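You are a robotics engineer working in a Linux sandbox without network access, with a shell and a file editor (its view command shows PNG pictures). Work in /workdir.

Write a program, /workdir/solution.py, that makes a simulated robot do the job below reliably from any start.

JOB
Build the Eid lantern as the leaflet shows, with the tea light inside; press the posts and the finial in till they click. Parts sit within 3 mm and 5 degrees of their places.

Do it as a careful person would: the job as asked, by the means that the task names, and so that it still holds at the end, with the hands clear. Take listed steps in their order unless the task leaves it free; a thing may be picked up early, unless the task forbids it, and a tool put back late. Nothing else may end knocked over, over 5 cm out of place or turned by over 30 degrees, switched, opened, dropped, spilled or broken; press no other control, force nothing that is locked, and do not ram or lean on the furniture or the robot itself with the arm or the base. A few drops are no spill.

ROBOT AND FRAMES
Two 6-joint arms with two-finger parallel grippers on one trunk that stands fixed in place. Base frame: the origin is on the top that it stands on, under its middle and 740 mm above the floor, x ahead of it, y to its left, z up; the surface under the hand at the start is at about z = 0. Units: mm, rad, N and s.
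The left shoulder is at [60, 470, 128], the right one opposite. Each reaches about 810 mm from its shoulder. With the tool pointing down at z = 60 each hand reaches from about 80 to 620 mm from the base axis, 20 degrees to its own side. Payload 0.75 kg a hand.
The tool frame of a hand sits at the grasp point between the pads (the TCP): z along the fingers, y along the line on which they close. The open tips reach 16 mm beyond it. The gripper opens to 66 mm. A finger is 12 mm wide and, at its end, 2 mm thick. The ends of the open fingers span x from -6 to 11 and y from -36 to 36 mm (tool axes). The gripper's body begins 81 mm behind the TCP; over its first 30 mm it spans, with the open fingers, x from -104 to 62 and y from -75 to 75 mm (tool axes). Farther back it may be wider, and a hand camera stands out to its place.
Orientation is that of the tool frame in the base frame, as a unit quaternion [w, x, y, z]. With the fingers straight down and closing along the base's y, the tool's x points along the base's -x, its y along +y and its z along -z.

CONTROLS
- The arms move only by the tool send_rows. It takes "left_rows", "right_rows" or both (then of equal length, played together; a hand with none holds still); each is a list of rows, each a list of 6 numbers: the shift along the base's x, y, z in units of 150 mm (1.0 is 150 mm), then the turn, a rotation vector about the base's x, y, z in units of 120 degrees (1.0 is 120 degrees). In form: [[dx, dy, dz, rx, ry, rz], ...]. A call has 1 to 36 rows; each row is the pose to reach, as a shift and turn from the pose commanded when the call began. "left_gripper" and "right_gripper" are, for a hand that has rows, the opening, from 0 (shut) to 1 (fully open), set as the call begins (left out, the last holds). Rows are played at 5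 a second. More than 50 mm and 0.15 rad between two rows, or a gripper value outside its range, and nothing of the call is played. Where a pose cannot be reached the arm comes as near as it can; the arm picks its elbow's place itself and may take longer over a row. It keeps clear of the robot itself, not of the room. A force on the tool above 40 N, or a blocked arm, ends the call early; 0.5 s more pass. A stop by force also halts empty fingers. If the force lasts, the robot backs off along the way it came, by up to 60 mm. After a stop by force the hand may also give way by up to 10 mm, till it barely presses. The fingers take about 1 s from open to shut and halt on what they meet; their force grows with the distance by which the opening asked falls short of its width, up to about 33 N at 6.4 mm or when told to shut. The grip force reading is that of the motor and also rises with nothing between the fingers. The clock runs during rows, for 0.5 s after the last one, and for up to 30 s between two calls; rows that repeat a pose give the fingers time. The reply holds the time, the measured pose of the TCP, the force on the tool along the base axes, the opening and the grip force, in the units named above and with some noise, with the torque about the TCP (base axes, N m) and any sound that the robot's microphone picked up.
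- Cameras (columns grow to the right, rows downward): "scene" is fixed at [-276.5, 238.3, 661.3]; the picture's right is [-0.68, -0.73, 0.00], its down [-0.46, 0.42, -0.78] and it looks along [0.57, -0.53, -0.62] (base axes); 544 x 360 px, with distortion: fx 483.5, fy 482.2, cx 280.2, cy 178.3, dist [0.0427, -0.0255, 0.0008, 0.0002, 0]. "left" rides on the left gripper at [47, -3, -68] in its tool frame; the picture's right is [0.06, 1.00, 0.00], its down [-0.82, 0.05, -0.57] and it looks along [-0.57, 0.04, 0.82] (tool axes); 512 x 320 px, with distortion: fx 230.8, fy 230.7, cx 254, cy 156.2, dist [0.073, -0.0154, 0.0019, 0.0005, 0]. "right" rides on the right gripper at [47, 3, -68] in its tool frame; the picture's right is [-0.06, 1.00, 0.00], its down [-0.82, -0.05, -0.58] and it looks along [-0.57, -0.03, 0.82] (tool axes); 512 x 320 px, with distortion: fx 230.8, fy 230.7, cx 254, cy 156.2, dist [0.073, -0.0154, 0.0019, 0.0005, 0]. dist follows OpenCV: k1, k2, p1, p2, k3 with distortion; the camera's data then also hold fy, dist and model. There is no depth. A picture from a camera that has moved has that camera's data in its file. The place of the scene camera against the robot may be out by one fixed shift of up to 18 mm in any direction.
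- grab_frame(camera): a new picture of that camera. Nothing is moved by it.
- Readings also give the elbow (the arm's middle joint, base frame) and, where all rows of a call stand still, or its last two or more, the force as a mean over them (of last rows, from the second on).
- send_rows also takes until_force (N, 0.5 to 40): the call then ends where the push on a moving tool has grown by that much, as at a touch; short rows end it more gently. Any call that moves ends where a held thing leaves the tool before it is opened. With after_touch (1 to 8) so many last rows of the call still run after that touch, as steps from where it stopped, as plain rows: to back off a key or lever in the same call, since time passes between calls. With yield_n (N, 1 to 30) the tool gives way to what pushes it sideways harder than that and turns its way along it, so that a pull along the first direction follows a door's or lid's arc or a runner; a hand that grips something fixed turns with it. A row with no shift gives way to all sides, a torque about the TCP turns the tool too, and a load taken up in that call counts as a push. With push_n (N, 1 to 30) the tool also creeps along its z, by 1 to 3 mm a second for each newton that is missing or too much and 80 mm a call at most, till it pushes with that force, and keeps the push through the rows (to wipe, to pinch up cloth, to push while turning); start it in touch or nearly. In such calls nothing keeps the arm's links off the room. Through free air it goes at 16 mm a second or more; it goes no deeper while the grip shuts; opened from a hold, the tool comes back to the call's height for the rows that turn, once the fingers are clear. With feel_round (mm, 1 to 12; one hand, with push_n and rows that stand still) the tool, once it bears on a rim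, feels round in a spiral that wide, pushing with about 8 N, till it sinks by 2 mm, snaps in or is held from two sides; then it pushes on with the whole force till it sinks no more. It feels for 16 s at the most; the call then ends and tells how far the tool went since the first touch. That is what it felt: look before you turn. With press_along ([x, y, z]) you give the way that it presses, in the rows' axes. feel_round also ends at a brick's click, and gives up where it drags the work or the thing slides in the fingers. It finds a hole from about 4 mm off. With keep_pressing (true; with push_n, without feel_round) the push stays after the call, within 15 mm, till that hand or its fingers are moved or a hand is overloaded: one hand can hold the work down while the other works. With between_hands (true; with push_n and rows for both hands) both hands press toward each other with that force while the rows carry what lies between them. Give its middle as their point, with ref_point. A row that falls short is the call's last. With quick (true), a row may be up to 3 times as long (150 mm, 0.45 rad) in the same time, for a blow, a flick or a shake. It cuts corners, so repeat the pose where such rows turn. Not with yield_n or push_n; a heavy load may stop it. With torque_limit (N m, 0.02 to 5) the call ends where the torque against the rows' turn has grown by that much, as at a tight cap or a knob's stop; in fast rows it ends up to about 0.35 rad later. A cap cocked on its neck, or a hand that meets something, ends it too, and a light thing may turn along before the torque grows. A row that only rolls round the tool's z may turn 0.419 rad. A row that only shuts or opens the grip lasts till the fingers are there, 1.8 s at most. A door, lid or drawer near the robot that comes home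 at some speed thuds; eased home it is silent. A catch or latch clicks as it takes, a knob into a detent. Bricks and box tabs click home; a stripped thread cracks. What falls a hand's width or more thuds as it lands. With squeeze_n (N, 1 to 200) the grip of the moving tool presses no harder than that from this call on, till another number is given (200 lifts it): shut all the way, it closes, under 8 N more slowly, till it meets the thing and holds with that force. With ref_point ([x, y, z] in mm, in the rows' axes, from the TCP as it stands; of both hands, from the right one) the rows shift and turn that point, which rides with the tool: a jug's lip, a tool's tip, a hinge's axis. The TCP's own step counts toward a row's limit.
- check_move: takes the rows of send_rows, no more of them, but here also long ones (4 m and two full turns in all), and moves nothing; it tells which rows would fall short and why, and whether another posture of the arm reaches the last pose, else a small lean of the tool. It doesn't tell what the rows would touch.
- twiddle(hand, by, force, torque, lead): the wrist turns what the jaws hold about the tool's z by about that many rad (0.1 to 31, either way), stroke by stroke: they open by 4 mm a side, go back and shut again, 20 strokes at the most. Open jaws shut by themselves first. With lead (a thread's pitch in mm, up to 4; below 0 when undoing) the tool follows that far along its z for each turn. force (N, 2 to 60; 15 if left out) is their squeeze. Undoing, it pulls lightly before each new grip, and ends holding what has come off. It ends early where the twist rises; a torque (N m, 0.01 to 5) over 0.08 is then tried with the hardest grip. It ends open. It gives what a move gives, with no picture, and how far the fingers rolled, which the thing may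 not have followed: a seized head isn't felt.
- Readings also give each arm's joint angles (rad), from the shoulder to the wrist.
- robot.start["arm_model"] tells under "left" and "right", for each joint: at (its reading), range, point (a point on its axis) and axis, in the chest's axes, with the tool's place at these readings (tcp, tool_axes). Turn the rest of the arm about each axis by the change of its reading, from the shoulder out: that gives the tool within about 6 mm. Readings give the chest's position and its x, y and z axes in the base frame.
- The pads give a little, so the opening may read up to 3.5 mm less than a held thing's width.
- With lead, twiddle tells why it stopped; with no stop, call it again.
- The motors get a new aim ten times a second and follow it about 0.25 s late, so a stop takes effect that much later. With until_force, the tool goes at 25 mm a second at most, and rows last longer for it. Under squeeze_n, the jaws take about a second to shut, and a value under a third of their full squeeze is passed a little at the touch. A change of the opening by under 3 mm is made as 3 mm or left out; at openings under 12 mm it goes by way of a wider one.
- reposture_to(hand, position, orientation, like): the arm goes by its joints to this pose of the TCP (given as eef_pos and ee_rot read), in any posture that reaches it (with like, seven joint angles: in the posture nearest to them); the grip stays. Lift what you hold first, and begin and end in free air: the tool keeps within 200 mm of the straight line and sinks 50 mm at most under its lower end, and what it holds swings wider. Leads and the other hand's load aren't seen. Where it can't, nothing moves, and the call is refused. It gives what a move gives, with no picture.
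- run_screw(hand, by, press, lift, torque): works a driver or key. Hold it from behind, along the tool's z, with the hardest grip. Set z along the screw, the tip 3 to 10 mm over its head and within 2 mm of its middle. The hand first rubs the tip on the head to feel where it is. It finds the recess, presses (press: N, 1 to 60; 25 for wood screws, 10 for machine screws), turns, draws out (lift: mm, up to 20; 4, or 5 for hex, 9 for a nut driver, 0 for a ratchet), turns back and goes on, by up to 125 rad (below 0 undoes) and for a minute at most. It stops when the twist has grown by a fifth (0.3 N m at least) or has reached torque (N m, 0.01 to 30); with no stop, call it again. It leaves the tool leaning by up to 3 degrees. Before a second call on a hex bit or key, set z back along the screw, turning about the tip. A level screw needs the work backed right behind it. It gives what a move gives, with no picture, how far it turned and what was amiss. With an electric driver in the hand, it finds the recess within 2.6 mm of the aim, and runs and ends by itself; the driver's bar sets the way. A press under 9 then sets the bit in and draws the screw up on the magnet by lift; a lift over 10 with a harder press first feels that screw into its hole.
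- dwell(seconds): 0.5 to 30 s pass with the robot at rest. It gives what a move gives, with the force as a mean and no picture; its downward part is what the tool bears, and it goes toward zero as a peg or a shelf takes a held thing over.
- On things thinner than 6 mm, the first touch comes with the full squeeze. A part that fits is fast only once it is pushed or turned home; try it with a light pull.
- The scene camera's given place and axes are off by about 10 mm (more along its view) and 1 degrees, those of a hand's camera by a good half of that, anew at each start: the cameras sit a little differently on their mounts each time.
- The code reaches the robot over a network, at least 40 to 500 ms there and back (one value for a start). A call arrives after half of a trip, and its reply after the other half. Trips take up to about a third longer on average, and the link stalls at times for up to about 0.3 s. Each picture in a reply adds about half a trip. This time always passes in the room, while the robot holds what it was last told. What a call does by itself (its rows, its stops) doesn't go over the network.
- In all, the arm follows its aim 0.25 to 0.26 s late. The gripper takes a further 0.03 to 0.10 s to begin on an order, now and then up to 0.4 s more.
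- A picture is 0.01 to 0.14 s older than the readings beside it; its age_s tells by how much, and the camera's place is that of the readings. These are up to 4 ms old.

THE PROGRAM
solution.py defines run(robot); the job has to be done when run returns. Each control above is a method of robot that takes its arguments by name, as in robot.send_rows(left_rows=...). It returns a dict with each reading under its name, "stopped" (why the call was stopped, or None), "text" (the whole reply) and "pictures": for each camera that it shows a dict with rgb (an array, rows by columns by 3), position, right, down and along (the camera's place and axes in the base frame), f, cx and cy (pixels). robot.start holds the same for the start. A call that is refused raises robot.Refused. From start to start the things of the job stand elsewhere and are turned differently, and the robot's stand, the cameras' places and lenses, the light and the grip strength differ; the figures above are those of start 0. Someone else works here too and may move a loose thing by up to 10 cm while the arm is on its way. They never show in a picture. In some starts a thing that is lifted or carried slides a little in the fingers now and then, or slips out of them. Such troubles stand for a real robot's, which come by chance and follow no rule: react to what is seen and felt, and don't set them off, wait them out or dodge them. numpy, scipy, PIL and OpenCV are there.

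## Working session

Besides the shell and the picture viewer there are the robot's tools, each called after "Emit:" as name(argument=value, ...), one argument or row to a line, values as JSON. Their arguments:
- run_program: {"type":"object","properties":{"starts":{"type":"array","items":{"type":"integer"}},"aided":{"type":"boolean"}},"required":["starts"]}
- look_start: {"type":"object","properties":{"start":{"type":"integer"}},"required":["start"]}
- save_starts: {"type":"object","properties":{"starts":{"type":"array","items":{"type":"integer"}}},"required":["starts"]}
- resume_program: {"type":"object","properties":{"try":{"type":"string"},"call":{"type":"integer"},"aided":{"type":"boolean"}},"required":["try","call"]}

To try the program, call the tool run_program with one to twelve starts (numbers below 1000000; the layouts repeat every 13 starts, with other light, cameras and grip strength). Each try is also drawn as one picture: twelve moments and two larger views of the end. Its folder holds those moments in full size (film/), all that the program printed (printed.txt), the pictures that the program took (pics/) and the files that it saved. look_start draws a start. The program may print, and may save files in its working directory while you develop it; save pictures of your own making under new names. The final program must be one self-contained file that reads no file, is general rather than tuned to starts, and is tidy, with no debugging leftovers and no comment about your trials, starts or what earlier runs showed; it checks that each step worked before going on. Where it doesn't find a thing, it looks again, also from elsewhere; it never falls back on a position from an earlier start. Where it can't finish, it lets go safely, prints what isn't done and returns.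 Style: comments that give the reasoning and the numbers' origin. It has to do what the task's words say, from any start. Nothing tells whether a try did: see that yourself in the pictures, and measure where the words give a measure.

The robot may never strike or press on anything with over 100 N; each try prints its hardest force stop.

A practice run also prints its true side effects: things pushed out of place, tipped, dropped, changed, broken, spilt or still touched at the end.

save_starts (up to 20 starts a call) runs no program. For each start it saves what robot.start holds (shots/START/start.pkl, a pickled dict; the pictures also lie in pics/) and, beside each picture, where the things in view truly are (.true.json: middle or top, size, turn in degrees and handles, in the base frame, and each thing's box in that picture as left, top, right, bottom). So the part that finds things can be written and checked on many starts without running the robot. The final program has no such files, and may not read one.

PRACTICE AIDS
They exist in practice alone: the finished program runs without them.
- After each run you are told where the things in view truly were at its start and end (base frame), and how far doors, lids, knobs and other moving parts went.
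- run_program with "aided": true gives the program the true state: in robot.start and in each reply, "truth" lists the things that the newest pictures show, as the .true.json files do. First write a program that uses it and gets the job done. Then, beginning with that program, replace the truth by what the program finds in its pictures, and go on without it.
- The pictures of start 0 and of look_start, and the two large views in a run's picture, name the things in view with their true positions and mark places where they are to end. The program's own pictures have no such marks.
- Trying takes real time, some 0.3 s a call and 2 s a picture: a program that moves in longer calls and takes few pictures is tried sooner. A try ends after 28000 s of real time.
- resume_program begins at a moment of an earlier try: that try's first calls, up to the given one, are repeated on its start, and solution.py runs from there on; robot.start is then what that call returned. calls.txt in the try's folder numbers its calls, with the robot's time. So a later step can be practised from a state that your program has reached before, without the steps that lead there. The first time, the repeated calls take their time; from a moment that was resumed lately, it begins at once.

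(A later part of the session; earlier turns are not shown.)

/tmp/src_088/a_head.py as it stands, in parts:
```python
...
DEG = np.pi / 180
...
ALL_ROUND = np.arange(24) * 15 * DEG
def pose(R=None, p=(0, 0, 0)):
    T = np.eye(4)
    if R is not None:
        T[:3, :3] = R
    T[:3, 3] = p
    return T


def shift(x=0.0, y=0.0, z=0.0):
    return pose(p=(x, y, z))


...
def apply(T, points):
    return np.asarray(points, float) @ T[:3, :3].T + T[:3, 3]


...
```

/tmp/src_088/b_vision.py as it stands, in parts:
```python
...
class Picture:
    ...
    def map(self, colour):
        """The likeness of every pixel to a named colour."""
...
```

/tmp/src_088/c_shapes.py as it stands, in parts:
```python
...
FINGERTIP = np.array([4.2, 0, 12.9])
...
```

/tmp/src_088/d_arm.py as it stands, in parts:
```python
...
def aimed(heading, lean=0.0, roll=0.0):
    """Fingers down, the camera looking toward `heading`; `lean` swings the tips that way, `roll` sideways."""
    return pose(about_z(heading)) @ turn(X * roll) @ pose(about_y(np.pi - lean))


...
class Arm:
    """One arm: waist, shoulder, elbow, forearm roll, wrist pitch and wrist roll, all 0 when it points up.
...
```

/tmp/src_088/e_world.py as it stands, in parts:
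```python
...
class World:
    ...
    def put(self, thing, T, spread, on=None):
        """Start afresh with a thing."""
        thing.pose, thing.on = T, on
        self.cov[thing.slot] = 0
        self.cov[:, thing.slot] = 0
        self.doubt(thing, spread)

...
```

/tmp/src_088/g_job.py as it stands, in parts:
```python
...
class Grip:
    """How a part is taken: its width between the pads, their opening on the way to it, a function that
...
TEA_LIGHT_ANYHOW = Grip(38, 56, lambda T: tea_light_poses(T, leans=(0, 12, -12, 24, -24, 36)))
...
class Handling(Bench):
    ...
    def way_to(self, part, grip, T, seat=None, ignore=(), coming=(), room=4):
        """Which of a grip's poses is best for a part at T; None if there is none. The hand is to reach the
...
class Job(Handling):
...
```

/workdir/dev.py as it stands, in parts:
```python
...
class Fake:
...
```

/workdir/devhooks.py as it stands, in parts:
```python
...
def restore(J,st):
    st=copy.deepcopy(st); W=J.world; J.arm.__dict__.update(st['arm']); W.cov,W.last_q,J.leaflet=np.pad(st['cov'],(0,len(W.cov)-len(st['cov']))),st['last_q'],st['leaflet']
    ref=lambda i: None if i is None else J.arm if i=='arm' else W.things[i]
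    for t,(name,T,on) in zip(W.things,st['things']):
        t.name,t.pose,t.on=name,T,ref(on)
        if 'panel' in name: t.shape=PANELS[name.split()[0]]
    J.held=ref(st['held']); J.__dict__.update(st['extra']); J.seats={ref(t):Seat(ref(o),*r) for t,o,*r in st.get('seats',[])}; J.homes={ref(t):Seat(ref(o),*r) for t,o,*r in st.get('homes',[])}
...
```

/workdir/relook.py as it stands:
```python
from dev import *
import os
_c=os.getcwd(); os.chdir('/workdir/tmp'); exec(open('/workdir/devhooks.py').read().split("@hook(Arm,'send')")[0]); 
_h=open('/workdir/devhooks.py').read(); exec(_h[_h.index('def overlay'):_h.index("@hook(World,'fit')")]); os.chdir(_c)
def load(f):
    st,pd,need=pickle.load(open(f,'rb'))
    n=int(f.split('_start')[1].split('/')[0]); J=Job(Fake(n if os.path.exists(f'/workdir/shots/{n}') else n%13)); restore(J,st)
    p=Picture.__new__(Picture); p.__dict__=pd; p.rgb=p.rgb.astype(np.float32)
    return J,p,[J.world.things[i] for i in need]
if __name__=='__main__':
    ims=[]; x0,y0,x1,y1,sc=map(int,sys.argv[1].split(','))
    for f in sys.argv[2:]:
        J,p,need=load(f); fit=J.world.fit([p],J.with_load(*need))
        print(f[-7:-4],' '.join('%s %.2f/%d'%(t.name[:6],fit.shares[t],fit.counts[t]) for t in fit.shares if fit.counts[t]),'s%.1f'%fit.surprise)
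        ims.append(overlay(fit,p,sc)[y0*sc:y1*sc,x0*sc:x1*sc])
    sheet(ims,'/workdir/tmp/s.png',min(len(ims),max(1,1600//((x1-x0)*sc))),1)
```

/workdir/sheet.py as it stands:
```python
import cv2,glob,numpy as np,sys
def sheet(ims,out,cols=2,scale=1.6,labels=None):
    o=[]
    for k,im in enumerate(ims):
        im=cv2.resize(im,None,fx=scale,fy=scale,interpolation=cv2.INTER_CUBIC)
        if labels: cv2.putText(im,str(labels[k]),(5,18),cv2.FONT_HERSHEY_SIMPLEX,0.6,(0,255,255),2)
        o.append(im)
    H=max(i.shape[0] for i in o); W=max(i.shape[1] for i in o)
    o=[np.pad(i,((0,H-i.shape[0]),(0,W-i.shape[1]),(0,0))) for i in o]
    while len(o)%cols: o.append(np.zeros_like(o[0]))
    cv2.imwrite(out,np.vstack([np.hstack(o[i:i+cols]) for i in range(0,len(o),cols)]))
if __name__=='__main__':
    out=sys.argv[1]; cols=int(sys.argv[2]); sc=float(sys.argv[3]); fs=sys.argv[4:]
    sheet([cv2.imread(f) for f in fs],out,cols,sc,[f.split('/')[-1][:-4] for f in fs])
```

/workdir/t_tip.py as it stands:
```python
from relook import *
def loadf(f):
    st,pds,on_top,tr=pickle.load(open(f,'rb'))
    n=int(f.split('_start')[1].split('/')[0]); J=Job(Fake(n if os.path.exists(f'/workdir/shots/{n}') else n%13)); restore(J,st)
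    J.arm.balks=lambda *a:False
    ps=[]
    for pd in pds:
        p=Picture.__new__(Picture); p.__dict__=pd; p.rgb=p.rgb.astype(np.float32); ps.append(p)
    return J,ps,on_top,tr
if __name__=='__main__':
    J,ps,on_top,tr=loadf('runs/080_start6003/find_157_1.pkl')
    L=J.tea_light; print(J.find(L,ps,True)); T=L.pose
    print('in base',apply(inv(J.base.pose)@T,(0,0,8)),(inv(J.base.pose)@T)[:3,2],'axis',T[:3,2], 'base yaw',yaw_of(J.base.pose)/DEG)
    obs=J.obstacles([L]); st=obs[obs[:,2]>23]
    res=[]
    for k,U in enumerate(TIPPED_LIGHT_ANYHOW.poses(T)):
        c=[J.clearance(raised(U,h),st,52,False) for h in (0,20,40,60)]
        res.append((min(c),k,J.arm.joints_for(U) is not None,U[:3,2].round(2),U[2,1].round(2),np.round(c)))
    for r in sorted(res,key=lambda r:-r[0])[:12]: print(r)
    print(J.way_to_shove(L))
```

View /workdir/runs/090_start9004/film.png

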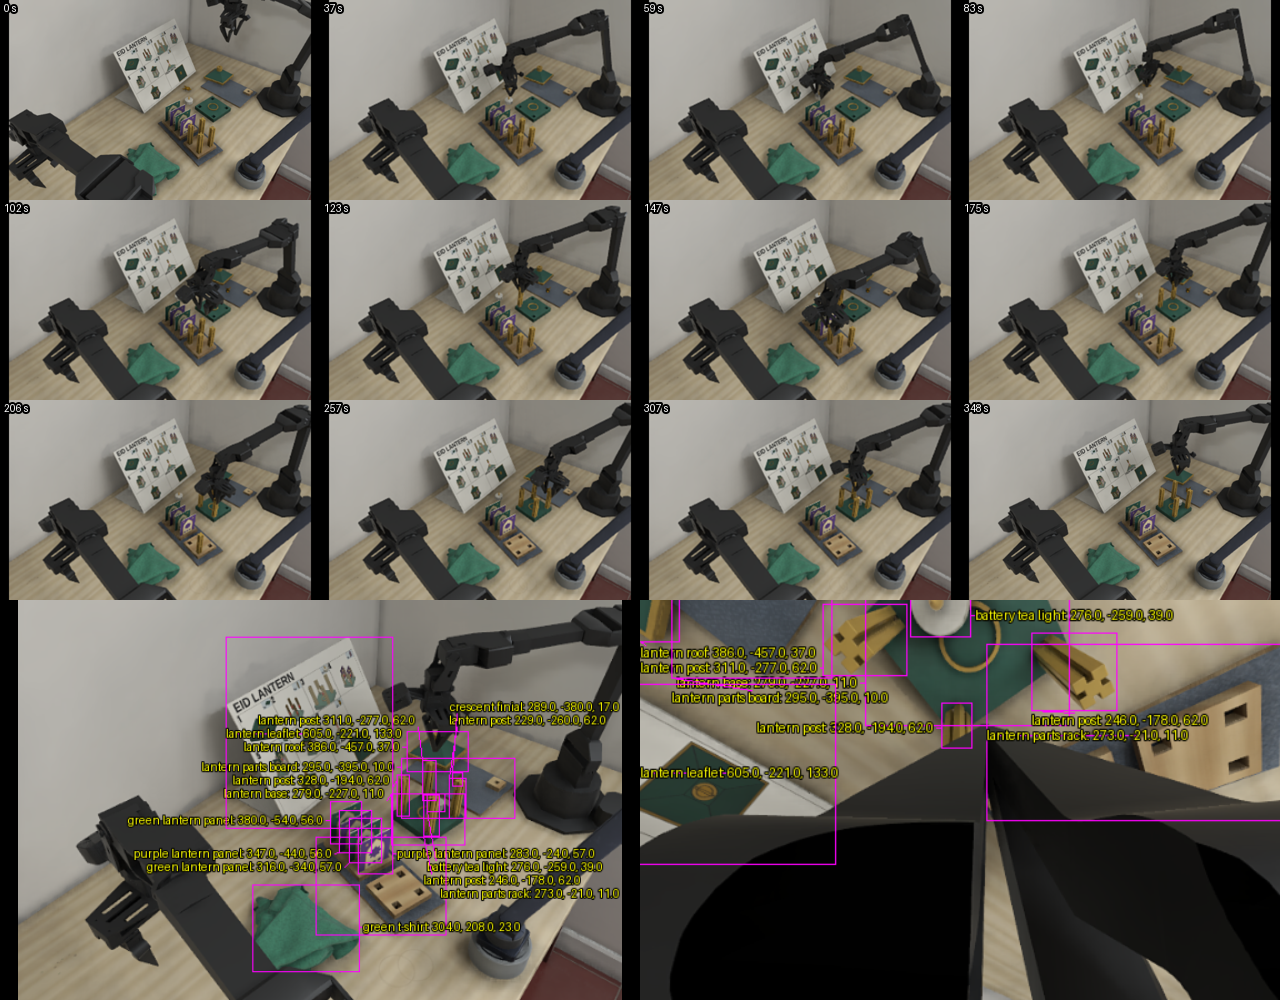

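```bash
cd /workdir; tail -32 runs/090_start9004/calls.txt | cut -c1-200; ls runs/090_start9004/pics | tail -14; ls; ls src; cat build.sh; cat ev.sh; cat /tmp/contact.py
```

```text
164 251.0 s send_rows
165 252.4 s send_rows
166 255.3 s send_rows
167 256.9 s send_rows
168 258.7 s send_rows
169 261.9 s send_rows
170 262.0 s grab_frame
171 263.4 s send_rows
172 263.5 s grab_frame
173 264.6 s send_rows
174 265.6 s send_rows
175 266.7 s send_rows
176 269.1 s send_rows
177 270.9 s send_rows
178 276.6 s send_rows
179 277.9 s send_rows
180 279.7 s send_rows
181 280.6 s reposture_to
182 282.9 s send_rows
183 283.0 s grab_frame
184 286.8 s send_rows
185 286.9 s grab_frame
186 290.0 s send_rows
187 290.2 s grab_frame
188 293.4 s send_rows
189 293.5 s grab_frame
190 294.9 s grab_frame
191 306.9 s grab_frame
192 317.0 s grab_frame
193 327.4 s grab_frame
194 337.6 s grab_frame
195 348.2 s send_rows
218_right.json
218_right.png
220_right.json
220_right.png
221_right.json
221_right.png
222_right.json
222_right.png
224_right.json
224_right.png
225_right.json
225_right.png
227_right.json
227_right.png
__pycache__
build.sh
dev.py
devhooks.py
ed.py
ev.sh
geofit.py
kin.py
layouts.py
m_base.py
m_common.py
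m_finger.py
m_joint.py
m_joint2.py
m_joint3.py
m_joint4.py
m_kin.py
m_lag.py
m_rack.py
m_roof.py
mc.py
mc2.py
pics
pix.py
plot.py
relook.py
res.sh
runs
selfcol.py
selfcol2.py
selfcol3.py
sheet.py
shots
slides.py
sol_mod.py
solution.py
src
start0
t1.py
t10.py
t11.py
t12.py
t13.py
t14.py
t15.py
t16.py
t17.py
t2.py
t3.py
t4.py
t5.py
t6.py
t7.py
t8.py
t9.py
t_click.py
t_cover.py
t_d.py
t_dir.py
t_err.py
t_f2.py
t_f3.py
t_f4.py
t_f5.py
t_fall.py
t_fin.py
t_fin2.py
t_find.py
t_fs.py
t_guard.py
t_j6.py
t_lean.py
t_mount.py
t_mount2.py
t_mount3.py
t_near.py
t_near2.py
t_near3.py
t_near4.py
t_p.py
t_p2.py
t_rim.py
t_rim2.py
t_rough.py
t_sh.py
t_sl.py
t_stand.py
t_stand2.py
t_tip.py
t_tip2.py
t_tip3.py
t_tip4.py
t_tl.py
t_tl2.py
t_up.py
t_wall.py
t_wall2.py
t_wall3.py
t_wall4.py
tmp
x_all.py
x_ask.py
x_check.py
x_drop.py
x_fall.py
x_fallen.py
x_fg.py
x_fin.py
x_joint.py
x_only.py
x_pan.py
x_pdrop.py
x_pdrop2.py
x_pfall.py
x_pop.py
x_posts.py
x_press.py
x_res.py
x_roof.py
x_roof2.py
x_room.py
x_room2.py
x_routes.py
x_survey.py
x_t.py
x_t1.py
x_t2.py
x_t3.py
x_tea.py
x_tip.py
a_head.py
b_vision.py
c_shapes.py
d_arm.py
e_world.py
f_eyes.py
g_job.py
#!/bin/bash
# build.sh [experiment file]: with a file, a development build; without, the final program
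cd /workdir
if [ -n "$1" ]; then cat src/*.py devhooks.py "$@" > solution.py; else cat src/*.py > solution.py; fi
python3 -m py_compile solution.py && wc -l solution.py
#!/bin/bash
# events and attempts per step of a run
for d in runs/$1_start*; do
 echo -n "${d#runs/}: "; awk '/== checkpoint/{if($3!="survey"&&$3>="02")printf "%d",n; n=0} /look/&&prev~/inch|push/{n++} !/!!/{prev=$0}' $d/log.txt; echo " $(cat $d/printed.txt | head -3 | cut -c1-200)"
 grep -h "!!\|MISSING\|pop\|thud" $d/log.txt | sed -e 's/  */ /g' -e 's/look .*MISSING/MISSING/' -e 's/grip.*//' | cut -c1-${2:-120} | sed 's/^/      /'
done
import sys,glob
from PIL import Image, ImageDraw
def contact(run,out,lo=0,hi=999,cols=9,s=0.42):
    P=sorted(glob.glob(f'/workdir/runs/{run}/pics/*_right.png'))[1:]
    T=[l.split()[1] for l in open(f'/workdir/runs/{run}/calls.txt') if 'grab_frame' in l]
    items=[(k,p) for k,p in enumerate(P) if lo<=k<=hi]
    w,h=int(512*s),int(320*s)
    S=Image.new('RGB',(w*cols,h*((len(items)+cols-1)//cols)))
    for n,(k,p) in enumerate(items):
        im=Image.open(p).convert('RGB').resize((w,h),Image.LANCZOS)
        ImageDraw.Draw(im).text((2,2),f'{k} {T[k]}s',fill=(255,0,0))
        S.paste(im,((n%cols)*w,(n//cols)*h))
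    S.save(out)
if __name__=='__main__':
    a=sys.argv
    contact(a[1],a[2],*[int(x) for x in a[3:6]],*[float(x) for x in a[6:]])
```

```bash
cd /workdir && python3 /tmp/contact.py 090_start9004 /tmp/c1.png 31 60 4 0.6; cat devhooks.py; cat x_all.py; cat x_tea.py; cat x_tip.py; ls runs/090_start9004
```

```text
# ======== development only
import pickle, os, time, traceback, copy
np.set_printoptions(precision=2, suppress=True, linewidth=200)
class Rec:
    def __init__(s, robot): s.r=robot; s.start=robot.start; s.Refused=robot.Refused; s.n=0; s.last=None; s.truth=robot.start.get('truth'); s.t=0; s.npic=0
    def watch(s):
        seen=s.__dict__.setdefault('seen',{})
        for t in s.truth:
            if any(k in t['name'] for k in ('base','rack','roof','tea','finial','board')):
                c=np.array(t['centre']); old=seen.get(t['name']); J=DEV['job']
                held=J is not None and J.held is not None and J.held.name.split()[0] in t['name']
                if old is not None and not held and not old[1] and np.linalg.norm(c-old[0])>8: log('!! MOVED',t['name'],old[0],'->',c,'yaw',t['yaw'],'tilt',t['tilt'])
                seen[t['name']]=(c,held)
    def __getattr__(s,name):
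        if name.startswith('__'): raise AttributeError(name)
        def call(**kw):
            s.n+=1; r=getattr(s.r,name)(**kw)
            if r.get('truth'):
                s.truth=r['truth']; s.watch()
            if name=='grab_frame': s.npic+=1
            s.t=r.get('t',s.t); s.last=r
            return r
        return call
LOG=open('log.txt','w'); DEV={'verbose':True,'draw':True,'job':None,'point':None}
def log(*a): print(*a,file=LOG,flush=True)
def hook(cls,name):
    def deco(f):
        old=getattr(cls,name)
        setattr(cls,name,lambda s,*a,**k:f(old,s,*a,**k))
    return deco
def rel(J):
    """held thing against the base, else the tool in the world"""
    if J is None: return ''
    if J.held is not None and J.base.pose is not None:
        T=inv(J.base.pose)@J.world.where(J.held); v=six(turn(Z*-(yaw_of(T)-wrap(yaw_of(T),np.pi/2)))@T)
        return 'held %s %s'%(T[:3,3],v[3:]/DEG)
    return 'tool %s'%J.arm.tool()[:3,3].round(1)
@hook(Arm,'send')
def _(old,s,aims,opening=None,**k):
    import sys
    try: ok=old(s,aims,opening,**k)
    except Lost:
        log('%3d %6.1f !! LOST'%(s.robot.n,s.robot.t),DEV['job'].held and DEV['job'].held.name,rel(DEV['job']),'o%.1f'%s.opening,s.stopped,s.robot.last['text'].partition('heard')[2][:40]); raise
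    r=s.robot.last
    extra=[l for l in r['text'].split('\n') if not l.startswith(('t:','left_','right_','chest','right joints'))]
    f=sys._getframe(2); who=f.f_code.co_name
    if who=='follow': who=f.f_back.f_code.co_name
    if s.side=='right': log('%3d %6.1f %-8s'%(s.robot.n,s.robot.t,who),rel(DEV['job']),'F',s.force.round(1),'o%.1f'%s.opening,s.stopped or '',' '.join(extra)[:200])
    return ok
def overlay(fit,pic,scale=2):
    im=(255*np.clip(pic.rgb/255,0,1)**0.75).astype(np.uint8)[:,:,::-1]
    im=cv2.resize(im,None,fx=scale,fy=scale,interpolation=cv2.INTER_CUBIC)
    for i,m in fit.marks.items():
        if not len(m.points) or m.picture is not pic: continue
        T=fit.items[i][2]; g,w=m.choose(T,1.5); uv=pic.project(apply(T,m.points))
        for p,ww in zip(uv,w):
            cv2.circle(im,tuple(int(v) for v in ((p+0.5)*scale-0.5)*16),12,(0,255,0) if ww>0.15 else (0,0,255),-1,cv2.LINE_AA,4)
    return im
def state(J):
    W=J.world; idx=lambda o: None if o is None else 'arm' if o is J.arm else W.things.index(o)
    return copy.deepcopy(dict(arm={k:v for k,v in J.arm.__dict__.items() if k!='robot'},cov=W.cov,last_q=W.last_q,leaflet=J.leaflet,held=idx(J.held),
        things=[(t.name,t.pose,idx(t.on)) for t in W.things],extra={k:v for k,v in J.__dict__.items() if k in ('fixtures',)},seats=[(idx(t),idx(s.on),s.pose,s.turns,s.rim) for t,s in J.seats.items()],homes=[(idx(t),idx(s.on),s.pose,s.turns,s.rim) for t,s in J.homes.items()]))
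def restore(J,st):
    st=copy.deepcopy(st); W=J.world; J.arm.__dict__.update(st['arm']); W.cov,W.last_q,J.leaflet=np.pad(st['cov'],(0,len(W.cov)-len(st['cov']))),st['last_q'],st['leaflet']
    ref=lambda i: None if i is None else J.arm if i=='arm' else W.things[i]
    for t,(name,T,on) in zip(W.things,st['things']):
        t.name,t.pose,t.on=name,T,ref(on)
        if 'panel' in name: t.shape=PANELS[name.split()[0]]
    J.held=ref(st['held']); J.__dict__.update(st['extra']); J.seats={ref(t):Seat(ref(o),*r) for t,o,*r in st.get('seats',[])}; J.homes={ref(t):Seat(ref(o),*r) for t,o,*r in st.get('homes',[])}
def checkpoint(J,tag):
    n=J.robot.n; pickle.dump(state(J),open('cp_%s.pkl'%tag,'wb')); log('== checkpoint',tag,'call',n,'t',J.robot.t)
@hook(World,'fit')
def _(old,s,pic,wanted,*a,**k):
    fit=old(s,pic,wanted,*a,**k); DEV['fit']=fit
    return fit
@hook(Bench,'study')
def _(old,s,pic,*needed):
    n=s.robot.n; before=rel(s); held=None if s.held is None else s.held.pose.copy()
    fresh=s.robot.last is not None and 'pictures' in s.robot.last and not hasattr(pic,'n'); pic.n=n
    if DEV['draw'] and fresh and s.finial.pose is not None:
        p=copy.copy(pic); p._maps={}; p.rgb=pic.rgb.astype(np.float16)
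        pickle.dump((state(s),p.__dict__,[s.world.things.index(t) for t in needed]),open('look_%03d.pkl'%n,'wb'))
    missing=old(s,pic,*needed); fit=DEV['fit']
    if s.finial.pose is not None:
        log('%3d   look'%n,' '.join('%s %.2f/%d'%(t.name[:6],fit.shares[t],fit.counts[t]) for t in fit.shares if fit.counts[t]),'s%.1f'%fit.surprise,
            'MISSING %s'%[t.name for t in missing] if missing else '','' if held is None else 'grip %s'%(gap(held,s.held.pose)*[1,1,1,57.3,57.3,57.3]),'->',rel(s))
        if DEV['draw']: cv2.imwrite('fit_%03d.jpg'%n,overlay(fit,pic))
    return missing
@hook(Handling,'follow_slide')
def _(old,s,pic):
    a=s.held.pose; old(s,pic)
    if s.held.pose is not a: log('%3d   !! SLIDE'%s.robot.n,s.held.name,gap(a,s.held.pose)*[1,1,1,57.3,57.3,57.3])
@hook(Bench,'search')
def _(old,s,thing,*a,**k):
    log('%3d   !! SEARCH'%s.robot.n,thing.name); r=old(s,thing,*a,**k); log('   found',thing.name,six(s.world.where(thing))*[1,1,1,57.3,57.3,57.3]); return r
@hook(Handling,'sits')
def _(old,s,part,*a,**k):
    ok=old(s,part,*a,**k); log('  seated' if ok else '  !! NOT seated',part.name,six(inv(s.seats[part].pose)@part.pose)*[1,1,1,57.3,57.3,57.3]); return ok
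@hook(Trouble,'__init__')
def _(old,s,*a):
    old(s,*a); log('   !! %s'%type(s).__name__,*a)
@hook(Lost,'__init__')
def _(old,s,*a):
    old(s,*a)
    if 'fingers' not in a[0]: log('   !! Lost',*a)
@hook(Handling,'shove')
def _(old,s,part):
    log('   !! SHOVE',part.name,part.pose[:3,3]); old(s,part); log('   shoved to',part.pose[:3,3])
def begin(robot,resume=None):
    J=Job(Rec(robot)); DEV['job']=J
    if resume:
        st=pickle.load(open(resume,'rb')); restore(J,st[0] if isinstance(st,tuple) else st)
    return J
@hook(Arm,'balks')
def _(old,s,path,*a):
    b=old(s,path,*a); DEV['asks']=DEV.get('asks',0)+1
    if DEV['verbose']: log('%3d %6.1f ask %s'%(s.robot.n,s.robot.t,'pose' if a else 'route'),s.tool(path[-1])[:3,3].round(),'NO '+s.robot.last['text'][28:130] if b else 'yes')
    return b
@hook(Handling,'first_with_room')
def _(old,s,part,grips,rooms):
    g=old(s,part,grips,rooms); log('   grip for',part.name,grips.index(g),six(part.pose)[:3]); return g
CP=[-1]
@hook(Job,'__init__')
def _(old,s,robot):
    old(s,robot); DEV['job']=s
@hook(Job,'plan')
def _(old,s):
    old(s); checkpoint(s,'survey')
@hook(Job,'do')
def _(old,s,*a):
    CP[0]+=1
    try: old(s,*a)
    except Exception:
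        log(traceback.format_exc()); checkpoint(s,'fail'); raise
    checkpoint(s,'%02d'%CP[0])
@hook(Job,'survey')
def _(old,s):
    try: old(s)
    except Exception:
        log(traceback.format_exc()); raise
final_run=run
def run(robot):
    if 'RESUME' not in globals(): return final_run(Rec(robot))
    J=begin(robot,RESUME); J.robot.n=CALL; CP[0]=FIRST-1
    J.to_do=list(J.seats)[max(FIRST-2,0):]
    try:
        globals().get('prelude',lambda J:0)(J)
        if FIRST<2: CP[0]=-1; J.make_room()
        J.assemble(); print('built')
    except Exception as e:
        log(traceback.format_exc()); print('FAILED',repr(e))
    J.withdraw()
def run(robot):
    J=begin(robot,'/workdir/runs/015_start0/cp_tea.pkl')
    J.set_panel(J.panels[0],0)
@hook(Bench,'find')
def _(old,s,thing,pictures,on_top=False):
    st=state(s) if thing is s.tea_light else None
    t=time.process_time(); r=old(s,thing,pictures,on_top); t=time.process_time()-t
    if thing is s.tea_light:
        tr=[(t['centre'],t['yaw'],t['tilt']) for t in s.robot.truth or [] if 'tea' in t['name']]
        ps=[]
        for p in pictures:
            p=copy.copy(p); p._maps={}; p.rgb=p.rgb.astype(np.float16); ps.append(p.__dict__)
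        pickle.dump((st,ps,on_top,tr),open('find_%03d_%d.pkl'%(s.robot.n,on_top),'wb'))
        log('   !! find',on_top,r,'' if not r else '%s tilt %.0f'%(apply(thing.pose,(0,0,18)),tilt_of(thing.pose)/DEG),'true',tr,'%.1fs'%t)
    return r
calls.txt
film
film.png
pics
printed.txt
solution.py
```

View /tmp/c1.png

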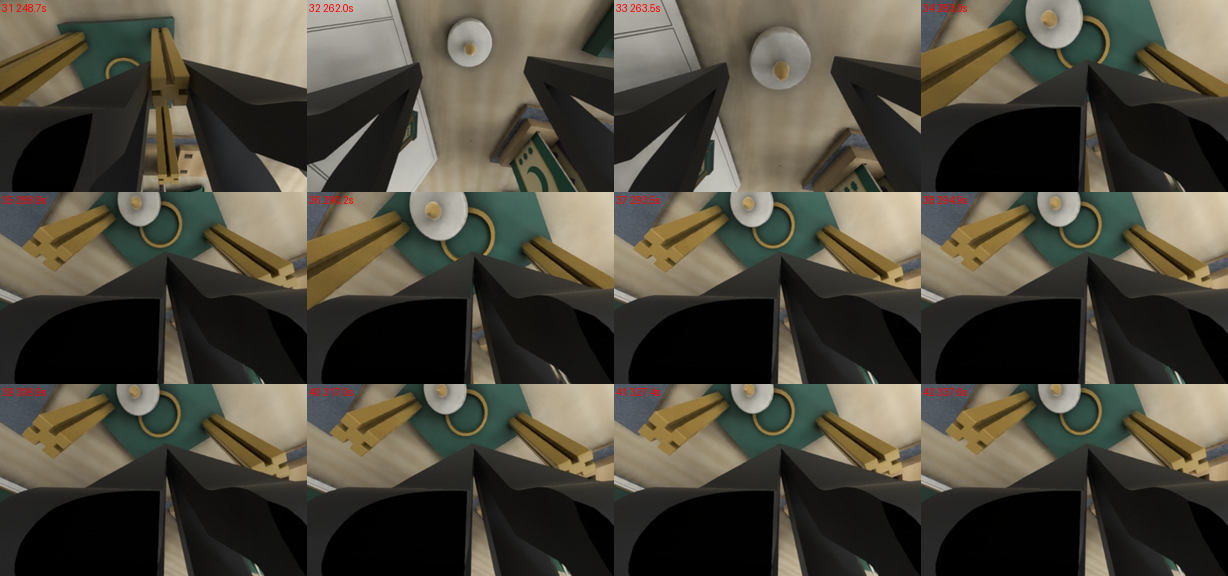

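```bash
cd /workdir && ./build.sh x_all.py && cat t_tl2.py | head -70; cat dev.py | head -60
```

```text
2413 solution.py
from t_tl import *
for n,true,lo,hi in ((113,(331,-241),0,0),(109,(255,-195),0,0),(106,None,0,0),(110,None,0,0),(112,None,0,0)):
    d='runs/057_start%d'%n; logt=open(d+'/log.txt').read()
    lo=int(re.search(r'(\d+)\s+!! SEARCH tea',logt).group(1)) if 'SEARCH tea' in logt else None
    print(n,lo,re.findall(r'!! true.*',logt)[:1])
    if lo is None: continue
    if true is None: true=eval(re.search(r'!! true (.*)',logt).group(1))[0][0][:2]
    looks=[f for f in sorted(glob.glob(d+'/look_*.pkl')) if int(f[-7:-4])<=lo]
    J,p,need=load(looks[-1]); J.held=None
    for f in sorted(glob.glob(d+'/pics/*_right.png')):
        k=int(os.path.basename(f)[:3])
        if lo<k<lo+(34 if n in(109,113) else 6):
            P=[pic_from(J,f)]
            for floor in (4,18):
                c=cands(J,P,floor,np.array(true))
                print('  ',k,floor,'TRUE',[x[1:5] for x in c if x[0]],'false',[x[1:] for x in c if not x[0] and x[2]>0.5 and x[3]>=12],flush=True)
import glob, pickle, sys, json
for f in sorted(glob.glob('/workdir/src/*.py')):
    exec(compile(open(f).read(), f, 'exec'))
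np.set_printoptions(precision=2, suppress=True, linewidth=200)
from sheet import sheet
def qmat(q): return Rotation.from_quat([q[1],q[2],q[3],q[0]]).as_matrix()
def draw(fit, pic, scale=3, crop=None, gamma=0.75):
    im=(255*np.clip(pic.rgb/255,0,1)**gamma).astype(np.uint8)[:,:,::-1]
    im=cv2.resize(im,None,fx=scale,fy=scale,interpolation=cv2.INTER_CUBIC)
    for i,m in fit.marks.items():
        if m.picture is not pic or not len(m.points): continue
        T=fit.items[i][2]
        g,w=m.choose(T,1.5); uv=pic.project(apply(T,m.points))
        for p,ww in zip(uv,w):
            c=tuple(int(v) for v in ((p+0.5)*scale-0.5)*16)
            cv2.circle(im,c,16,(0,255,0) if ww>0.15 else (0,0,255),-1,cv2.LINE_AA,4)
    if crop is not None:
        x0,y0,x1,y1=[int(c*scale) for c in crop]; im=im[y0:y1,x0:x1]
    return im
def resid(fit):
    out=[]
    for i,m in fit.marks.items():
        T=fit.items[i][2]; g,w=m.choose(T,1.5); r=g; k=w>0.15
        out.append(r[k])
    r=np.concatenate(out); return float(np.sqrt(np.mean(r**2))) if len(r) else 0
class Fake:
    def __init__(s,n): s.start=pickle.load(open(f'/workdir/shots/{n}/start.pkl','rb'))
def survey_data(n):
    f=sorted(glob.glob(f'/workdir/runs/01[23]_start{n}/out.pkl'))[-1]
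    return pickle.load(open(f,'rb'))
def setup(n,D=None):
    D=survey_data(n) if D is None else D
    R=Arm(Fake(n),'right')
    R.gains=table_gains([d['data']['rgb'] for d in D[:5]])
    P=[]
    for d in D:
        class G:
            def grab_frame(s,camera): return {'pictures':{'right':d['data']}}
        R.robot=G(); R.read=d['read']; R.q=d['q']; R.opening=d['opening']
        P.append(R.look())
    R.mount,share=find_mount(P[:2],R.nominal_mount)
    tr={}
    for d in D:
        for t in d['truth']: tr[(t['name'],tuple(t['centre']))]=t
    return R,P,list(tr.values()),share
def tpose(tr,name): 
    t=[t for t in tr if name in t['name']][0]; return t
```

Emit:
run_program(
  starts=[9004],
)

```text
start 9004: the program ran to its end; ended at 623 s after 443 calls; force stops 0; side effects: none; picture: runs/091_start9004/film.png
truly, at the start (base frame, mm): lantern base middle [281.0, -224.0, 11.0], turned -102.0 degrees; green lantern panel middle [381.0, -55.0, 57.0], turned -106.0 degrees; purple lantern panel middle [348.0, -45.0, 57.0], turned -106.0 degrees; purple lantern panel middle [283.0, -26.0, 57.0], turned -106.0 degrees; green lantern panel middle [316.0, -35.0, 57.0], turned -106.0 degrees; battery tea light middle [397.0, -202.0, 18.0], turned -54.0 degrees; lantern roof middle [386.0, -456.0, 37.0], turned 0.0 degrees; lantern post middle [190.0, 31.0, 65.0], turned -106.0 degrees; lantern post middle [174.0, -23.0, 65.0], turned -106.0 degrees; lantern post middle [242.0, 16.0, 65.0], turned -106.0 degrees; lantern post middle [226.0, -38.0, 65.0], turned -106.0 degrees; crescent finial middle [459.0, -276.0, 9.0], turned 101.0 degrees; green t-shirt middle [304.0, 208.0, 23.0], its own corners (two of the hem, then the upper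 outer ends) [[215.0, 188.0, 2.0], [285.0, 129.0, 15.0], [359.0, 120.0, 11.0], [269.0, 309.0, 1.0]], the middle of its top edge [411.0, 175.0, 14.0], 24% lying open; lantern parts board middle [295.0, -395.0, 10.0], turned -96.0 degrees; lantern leaflet middle [605.0, -221.0, 133.0], turned -90.0 degrees; lantern parts rack middle [273.0, -23.0, 11.0], turned -106.0 degrees
truly, at the end (base frame, mm): lantern base middle [278.0, -228.0, 11.0], turned -100.0 degrees; purple lantern panel middle [286.0, -186.0, 67.0], turned 170.0 degrees; green lantern panel middle [237.0, -220.0, 67.0], turned -100.0 degrees; lantern roof middle [278.0, -227.0, 142.0], turned 79.0 degrees; lantern post middle [229.0, -261.0, 62.0], turned -101.0 degrees; lantern post middle [244.0, -179.0, 62.0], turned -101.0 degrees; lantern post middle [327.0, -194.0, 62.0], turned -101.0 degrees; crescent finial middle [279.0, -227.0, 186.0], turned -101.0 degrees; green t-shirt middle [304.0, 208.0, 23.0], its own corners (two of the hem, then the upper outer ends) [[215.0, 188.0, 2.0], [285.0, 129.0, 15.0], [359.0, 120.0, 11.0], [269.0, 309.0, 1.0]], the middle of its top edge [411.0, 175.0, 14.0], 24% lying open; lantern parts rack middle [272.0, -25.0, 11.0], turned -106.0 degrees; lantern parts board middle [295.0, -395.0, 10.0], turned -96.0 degrees
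The lantern is built.
```

```bash
cd /workdir && ./ev.sh 091 200; grep -n "checkpoint" runs/091_start9004/log.txt; awk '/checkpoint 05/,/checkpoint 06/' runs/091_start9004/log.txt | cut -c1-190; cat t_tl.py | head -30; cat x_drop.py; cat t_tip3.py | head -50
```

```text
091_start9004: 11111111111 The lantern is built.
       58 75.8 !! LOST finial held [ 99.45 -79.82 98.54] [ 85.67 -20.6 -31.62] o0.0 stopped in row 11 (right hand): the held thing left the tool; the commanded pose is now the measured one 
       61 !! SEARCH finial
      216 !! SLIDE tea light [-0.07 -0. 0.05 -0.02 -0.36 1.56]
10:== checkpoint survey call 12 t 14.2
33:== checkpoint 00 call 33 t 53.5
84:== checkpoint 01 call 83 t 113.3
113:== checkpoint 02 call 111 t 156.0
143:== checkpoint 03 call 140 t 197.4
170:== checkpoint 04 call 166 t 232.5
200:== checkpoint 05 call 195 t 272.8
229:== checkpoint 06 call 221 t 307.4
269:== checkpoint 07 call 259 t 358.2
307:== checkpoint 08 call 295 t 406.9
346:== checkpoint 09 call 332 t 456.9
385:== checkpoint 10 call 369 t 504.6
416:== checkpoint 11 call 398 t 548.7
461:== checkpoint 12 call 442 t 620.5
== checkpoint 05 call 195 t 272.8
196  276.0 travel   tool [ 456.3 -197.    76.6] F [ 0.8 -0.1  0.5] o62.1  
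197   look tea li 0.71/120 s0.9   -> tool [ 456.3 -197.1   76.5]
198  277.6 straight tool [ 454.6 -195.3   37.4] F [0.5 0.3 1. ] o62.1  
199   look tea li 0.71/170 s1.2   -> tool [ 454.6 -195.3   36.9]
200  278.8 straight tool [ 454.8 -196.1   25. ] F [ 0.  -0.2  0.4] o62.1  
201  279.8 inch     tool [ 455.5 -198.3   20.9] F [0.4 1.1 0.7] o62.1  
202  280.9 inch     tool [ 455.5 -198.    16.5] F [ 0.5 -0.3  0.9] o62.1  
203  283.3 grip     tool [ 455.2 -198.    15.6] F [0.5 0.  2.8] o36.1  
204  285.1 straight held [164.01  62.99  20.24] [  0.37   0.25 -43.21] F [ 0.   0.2 -2. ] o36.1  
205  290.5 travel   held [-1.38  1.03 43.2 ] [-0.04  0.2   0.09] F [1.3 0.2 1.5] o36.1  
206   look base 0.99/134 post 0.94/33 post 0.85/74 tea li 0.73/211 s1.9  grip [-0.09  0.13 -0.41  0.15  1.77 -0.01] -> held [-1.13  1.67 43.38] [-0.27  1.93 -0.21]
207  292.7 straight held [-0.64  0.4  30.97] [ 0.09 -0.03 -0.11] F [-0.2  0.8  2.5] o36.1  
208   look base 0.99/148 post 0.98/44 post 0.83/63 tea li 0.73/214 s1.6  grip [ 0.05 -0.04 -0.15  0.04 -0.27 -0.04] -> held [-0.65  0.38 31.25] [ 0.01 -0.2  -0.07]
209  294.4 inch     held [-0.44 -0.95 28.56] [ 0.03 -0.31  0.04] F [-0.3 -0.2  1. ] o36.1  
210  295.4 inch     held [ 0.08 -0.16 25.04] [ 0.02 -0.15 -0.04] F [-0.2 -0.6  0.5] o36.1  
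211  296.5 inch     held [ 0.49  0.28 24.03] [ 0.04 -0.32 -0.04] F [-0.1  0.5  0.8] o36.1  
212  297.5 inch     held [ 0.35 -0.05 22.32] [ 0.04 -0.32 -0.03] F [ 1.5 -0.8  0.8] o36.1  
213  298.5 inch     held [ 0.19 -0.2  20.52] [-0.04 -0.25 -0.03] F [ 0.8 -0.8  6.2] o36.1  
214  299.6 inch     held [ 0.26 -0.03 20.52] [-0.03 -0.41 -0.03] F [-0.9 -3.1 11.4] o36.1  
215  301.0 push     held [ 0.26 -0.03 20.52] [-0.03 -0.41 -0.03] F [0.4 0.4 9. ] o36.1  
216   !! SLIDE tea light [-0.07 -0.    0.05 -0.02 -0.36  1.56]
216   look base 0.97/146 post 0.97/38 post 1.00/38 tea li 0.63/211 s2.0  grip [-0.26  0.11  0.32  0.08  1.13 -0.09] -> held [ 0.12  0.57 20.18] [-0.15  0.41 -1.55]
217  303.0 relax    held [-0.28 -0.12 20.46] [-0.06  0.62 -1.45] F [-0.8 -1.5 -0.3] o36.1  
218  304.5 grip     held [-0.16  1.37 20.35] [-0.1   0.2  -1.38] F [0.1 0.4 0. ] o45.1  
219  306.3 rise     tool [ 283.  -225.1   79.5] F [ 0.9  0.2 -1.1] o45.1  
220  307.4 travel   tool [ 283.  -225.4   85. ] F [-1.4 -1.6 -0.2] o45.1  
221   look base 1.00/118 post 0.98/127 post 0.98/66 post 0.90/152 tea li 0.81/135 s1.8   -> tool [ 282.8 -225.4   84.8]
  seated tea light [ 0.22 -0.59 -0.31  0.44  0.12 -0.  ]
== checkpoint 06 call 221 t 307.4
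from relook import *
import glob,re,sys
def pic_from(J,f):
    d=json.load(open(f[:-4]+'.json')); d['rgb']=cv2.imread(f)[:,:,::-1]
    p=Picture(d,J.arm.gains); p.q=J.arm.inverse(p.read@inv(J.arm.nominal_mount)); p.opening=66.; return p
def cands(J,P,floor,true):
    L=J.tea_light; L.pose=None; L.on=None
    plan=Plan(J.world,P,*J.AREA,[]); allowed=J.within_bounds(plan); out=[]
    for score,place in plan.sweep(L.shape,floor,allowed):
        if score<0.1: break
        J.world.put(L,place,J.sweep_spread[L]); fits=[J.world.fit([p],[L],10) for p in P]
        f=max(fits,key=lambda f:f.shares[L]*(f.counts[L]>=12))
        out.append((np.linalg.norm(place[:2,3]-true)<25,round(float(score),2),round(float(f.shares[L]),2),int(f.counts[L]),round(float(f.merits[L]),2),place[:2,3].round().tolist()))
    return out
if __name__=='__main__':
  for d in sorted(glob.glob('runs/05[467]_start*')):
    n=int(d.split('_start')[1]); J=Job(Fake(n%13)); restore(J,pickle.load(open(d+'/cp_survey.pkl','rb')))
    true=J.tea_light.pose[:2,3].copy()
    P=[pic_from(J,f) for f in sorted(glob.glob(d+'/pics/0*_right.png'))[1:6]]
    c=cands(J,P,4,true)
    print(n,'TRUE',[x[1:5] for x in c if x[0]],'false',[x[1:] for x in c if not x[0]],flush=True)
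@hook(Handling,'hover')
def _(old,s,seat,a,looks):
    if s.held is s.finial and DROPS:
        T=s.over(seat,seat.rim+22,a)@inv(s.held.pose)
        x,y,z=DROPS.pop(0); U=s.reachable(shift(x,y,z)@T)
        s.travel(U); s.arm.grip(30); log('   !! DROP at',s.world.where(s.held)[:3,3]); raise Lost('the part has left the fingers')
    return old(s,seat,a,looks)
@hook(Bench,'search')
def _(old,s,thing):
    old(s,thing); log('   !! found at',apply(inv(s.base.pose),s.world.where(thing)[:3,3]),'true',[(t['centre'],t['yaw'],t['tilt']) for t in s.robot.truth if thing.name.split()[0] in t['name']])
from t_tip import *
R=pickle.load(open('/tmp/tip.pkl','rb')); cache={}; rows=[]
for f,n,true,tilt,yaw,score,r,c in R:
    if f not in cache: cache={f:loadf(f)}
    J,ps,_,tr=cache[f]; p=ps[n]
    k=1+np.argmax(r[1:,0]*(r[1:,2]>=12))
    sh,me,cnt,t,y,su,*pos=r[k]
    T=shift(*pos)@turn(Z*y*DEG)@turn(Y*t*DEG)@shift(z=-18)
    seen=inv(J.arm.camera(p))@T
    body,ring=apply(seen,circle(12,8)),apply(seen,(0,0,8))+circle(28,0)
    i,o=(p.sample(p.project(q)[None],p.map('white')).mean() for q in (body,ring))
    rows.append((true,tilt,score,sh,me,cnt,t,i,o,*r[0,:3],*pos,n))
A=np.array(rows); pickle.dump(A,open('/tmp/tipA.pkl','wb'))
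ok=A[:,5]>=12
for name,sel in (('side',(A[:,0]>0)&(A[:,1]>80)&(A[:,1]<100)),('over',(A[:,0]>0)&(A[:,1]>120)),('false',(A[:,0]==0))):
    S=A[sel&ok&(A[:,3]>0.5)]; print(name,len(S),'share merit n tilt in out diff'); print(np.percentile(np.c_[S[:,3:9],S[:,7]-S[:,8]],[0,10,25,50,75,90,100],axis=0))
F=A[(A[:,0]==0)&ok&(A[:,3]>0.55)]; print(F[np.argsort(-F[:,3])][:14,[2,3,4,5,6,7,8,12,13,14]])
F=A[(A[:,0]==0)&(A[:,9]>0.5)&(A[:,10]>0.28)&(A[:,11]>=12)]; print('false upright',F[:,[2,9,10,11,12,13]])
F=A[(A[:,0]>0)&(A[:,1]>60)&(A[:,9]>0.5)&(A[:,10]>0.25)]; print('tipped as upright',F[:,[1,3,4,5,6,9,10,11]])
```

```bash
cd /workdir && cat relook.py | head -20; cat > t_flame.py <<'EOF'
from relook import *
import glob,time
from multiprocessing import Pool
Arm.balks=lambda s,*a:False
def flame_poses(T,leans,rolls=(0,),z=19):
    return [shift(*apply(T,(0,0,z+abs(lean)/10)))@aimed(h,lean*DEG,roll*DEG)@shift(*-FINGERTIP) for h in ALL_ROUND for lean in leans for roll in rolls]
GR={'any':TEA_LIGHT_ANYHOW,'fl':Grip(8.8,20,lambda T:flame_poses(T,(0,12,-12,24,-24,36))),
    'fl2':Grip(8.8,20,lambda T:flame_poses(T,(0,12,-12,24,-24,36,-36,46),(0,18,-18)))}
def one(d):
    n=int(d.split('_start')[1]); J=Job(Fake(n%13)); restore(J,pickle.load(open(d+'/cp_05.pkl','rb')))
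    rng=np.random.default_rng(n); L=J.tea_light; out=[]
    while len(out)<12:
        x,y=rng.uniform(-55,55,2)
        if np.hypot(max(abs(abs(x)-42)-8,0),max(abs(abs(y)-42)-8,0))<19: continue
        r=np.hypot(x,y); T=J.base.pose@shift(x,y,18 if r>42 else 20)
        J.world.put(L,T,J.DROPPED); row=[x,y]
        for g in GR.values():
            t=time.time(); row.append(next((room for room in J.ROOMS if J.way_to(L,g,T,room=room) is not None),-9)); row.append(time.time()-t)
        out.append(row)
    return out
if __name__=='__main__':
    with Pool(4) as P: R=np.vstack(P.map(one,sorted(glob.glob('runs/089_start*'))))
    pickle.dump(R,open('/tmp/flame.pkl','wb'))
    for k,nm in enumerate(GR): print(nm,{r:int((R[:,2+2*k]==r).sum()) for r in (4,1.5,0,-1,-9)},'time',R[:,3+2*k].mean())
    F=R[R[:,4]<1.5]; print(np.c_[np.sort(abs(F[:,:2]),1),F[:,2::2]].round(1))
EOF
nproc; time python3 t_flame.py
```

```text
from dev import *
import os
_c=os.getcwd(); os.chdir('/workdir/tmp'); exec(open('/workdir/devhooks.py').read().split("@hook(Arm,'send')")[0]); 
_h=open('/workdir/devhooks.py').read(); exec(_h[_h.index('def overlay'):_h.index("@hook(World,'fit')")]); os.chdir(_c)
def load(f):
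    st,pd,need=pickle.load(open(f,'rb'))
    n=int(f.split('_start')[1].split('/')[0]); J=Job(Fake(n if os.path.exists(f'/workdir/shots/{n}') else n%13)); restore(J,st)
    p=Picture.__new__(Picture); p.__dict__=pd; p.rgb=p.rgb.astype(np.float32)
    return J,p,[J.world.things[i] for i in need]
if __name__=='__main__':
    ims=[]; x0,y0,x1,y1,sc=map(int,sys.argv[1].split(','))
    for f in sys.argv[2:]:
        J,p,need=load(f); fit=J.world.fit([p],J.with_load(*need))
        print(f[-7:-4],' '.join('%s %.2f/%d'%(t.name[:6],fit.shares[t],fit.counts[t]) for t in fit.shares if fit.counts[t]),'s%.1f'%fit.surprise)
        ims.append(overlay(fit,p,sc)[y0*sc:y1*sc,x0*sc:x1*sc])
    sheet(ims,'/workdir/tmp/s.png',min(len(ims),max(1,1600//((x1-x0)*sc))),1)
2
any {4: 0, 1.5: 6, 0: 12, -1: 38, -9: 88} time 2.7548086643218994
fl {4: 27, 1.5: 94, 0: 20, -1: 2, -9: 1} time 1.3352752708726459
fl2 {4: 58, 1.5: 75, 0: 11, -1: 0, -9: 0} time 4.018046501610014
[[ 0.1 24.3 -9.   0.   1.5]
 [ 3.1 29.4 -9.   0.   0. ]
 [ 6.3 25.6 -9.   0.   1.5]
 [13.4 53.8 -1.   0.   1.5]
 [ 4.7 21.6 -1.   0.   0. ]
 [ 7.  32.4 -9.   0.   4. ]
 [ 0.9 23.6 -9.   0.   0. ]
 [ 3.5 26.  -9.   0.   1.5]
 [ 4.4 38.3 -9.   0.   4. ]
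 [ 0.1 14.5 -9.   0.   0. ]
 [ 2.6 27.6 -9.   0.   0. ]
 [16.4 16.8 -9.   0.   0. ]
 [ 0.7 44.  -9.   0.   4. ]
 [ 2.4 27.4 -9.   0.   0. ]
 [ 8.9 23.6 -1.   0.   0. ]
 [16.4 19.3 -9.   0.   0. ]
 [ 7.7 38.6 -1.   0.   1.5]
 [ 9.8 21.1 -1.   0.   0. ]
 [13.8 46.  -9.  -9.   1.5]
 [10.2 40.6 -9.  -1.   4. ]
 [ 7.1 39.1 -9.   0.   4. ]
 [ 5.7 45.4 -9.  -1.   1.5]
 [ 9.2 29.4 -9.   0.   0. ]]
real	4m56.828s
user	9m43.851s
sys	0m0.184s
```

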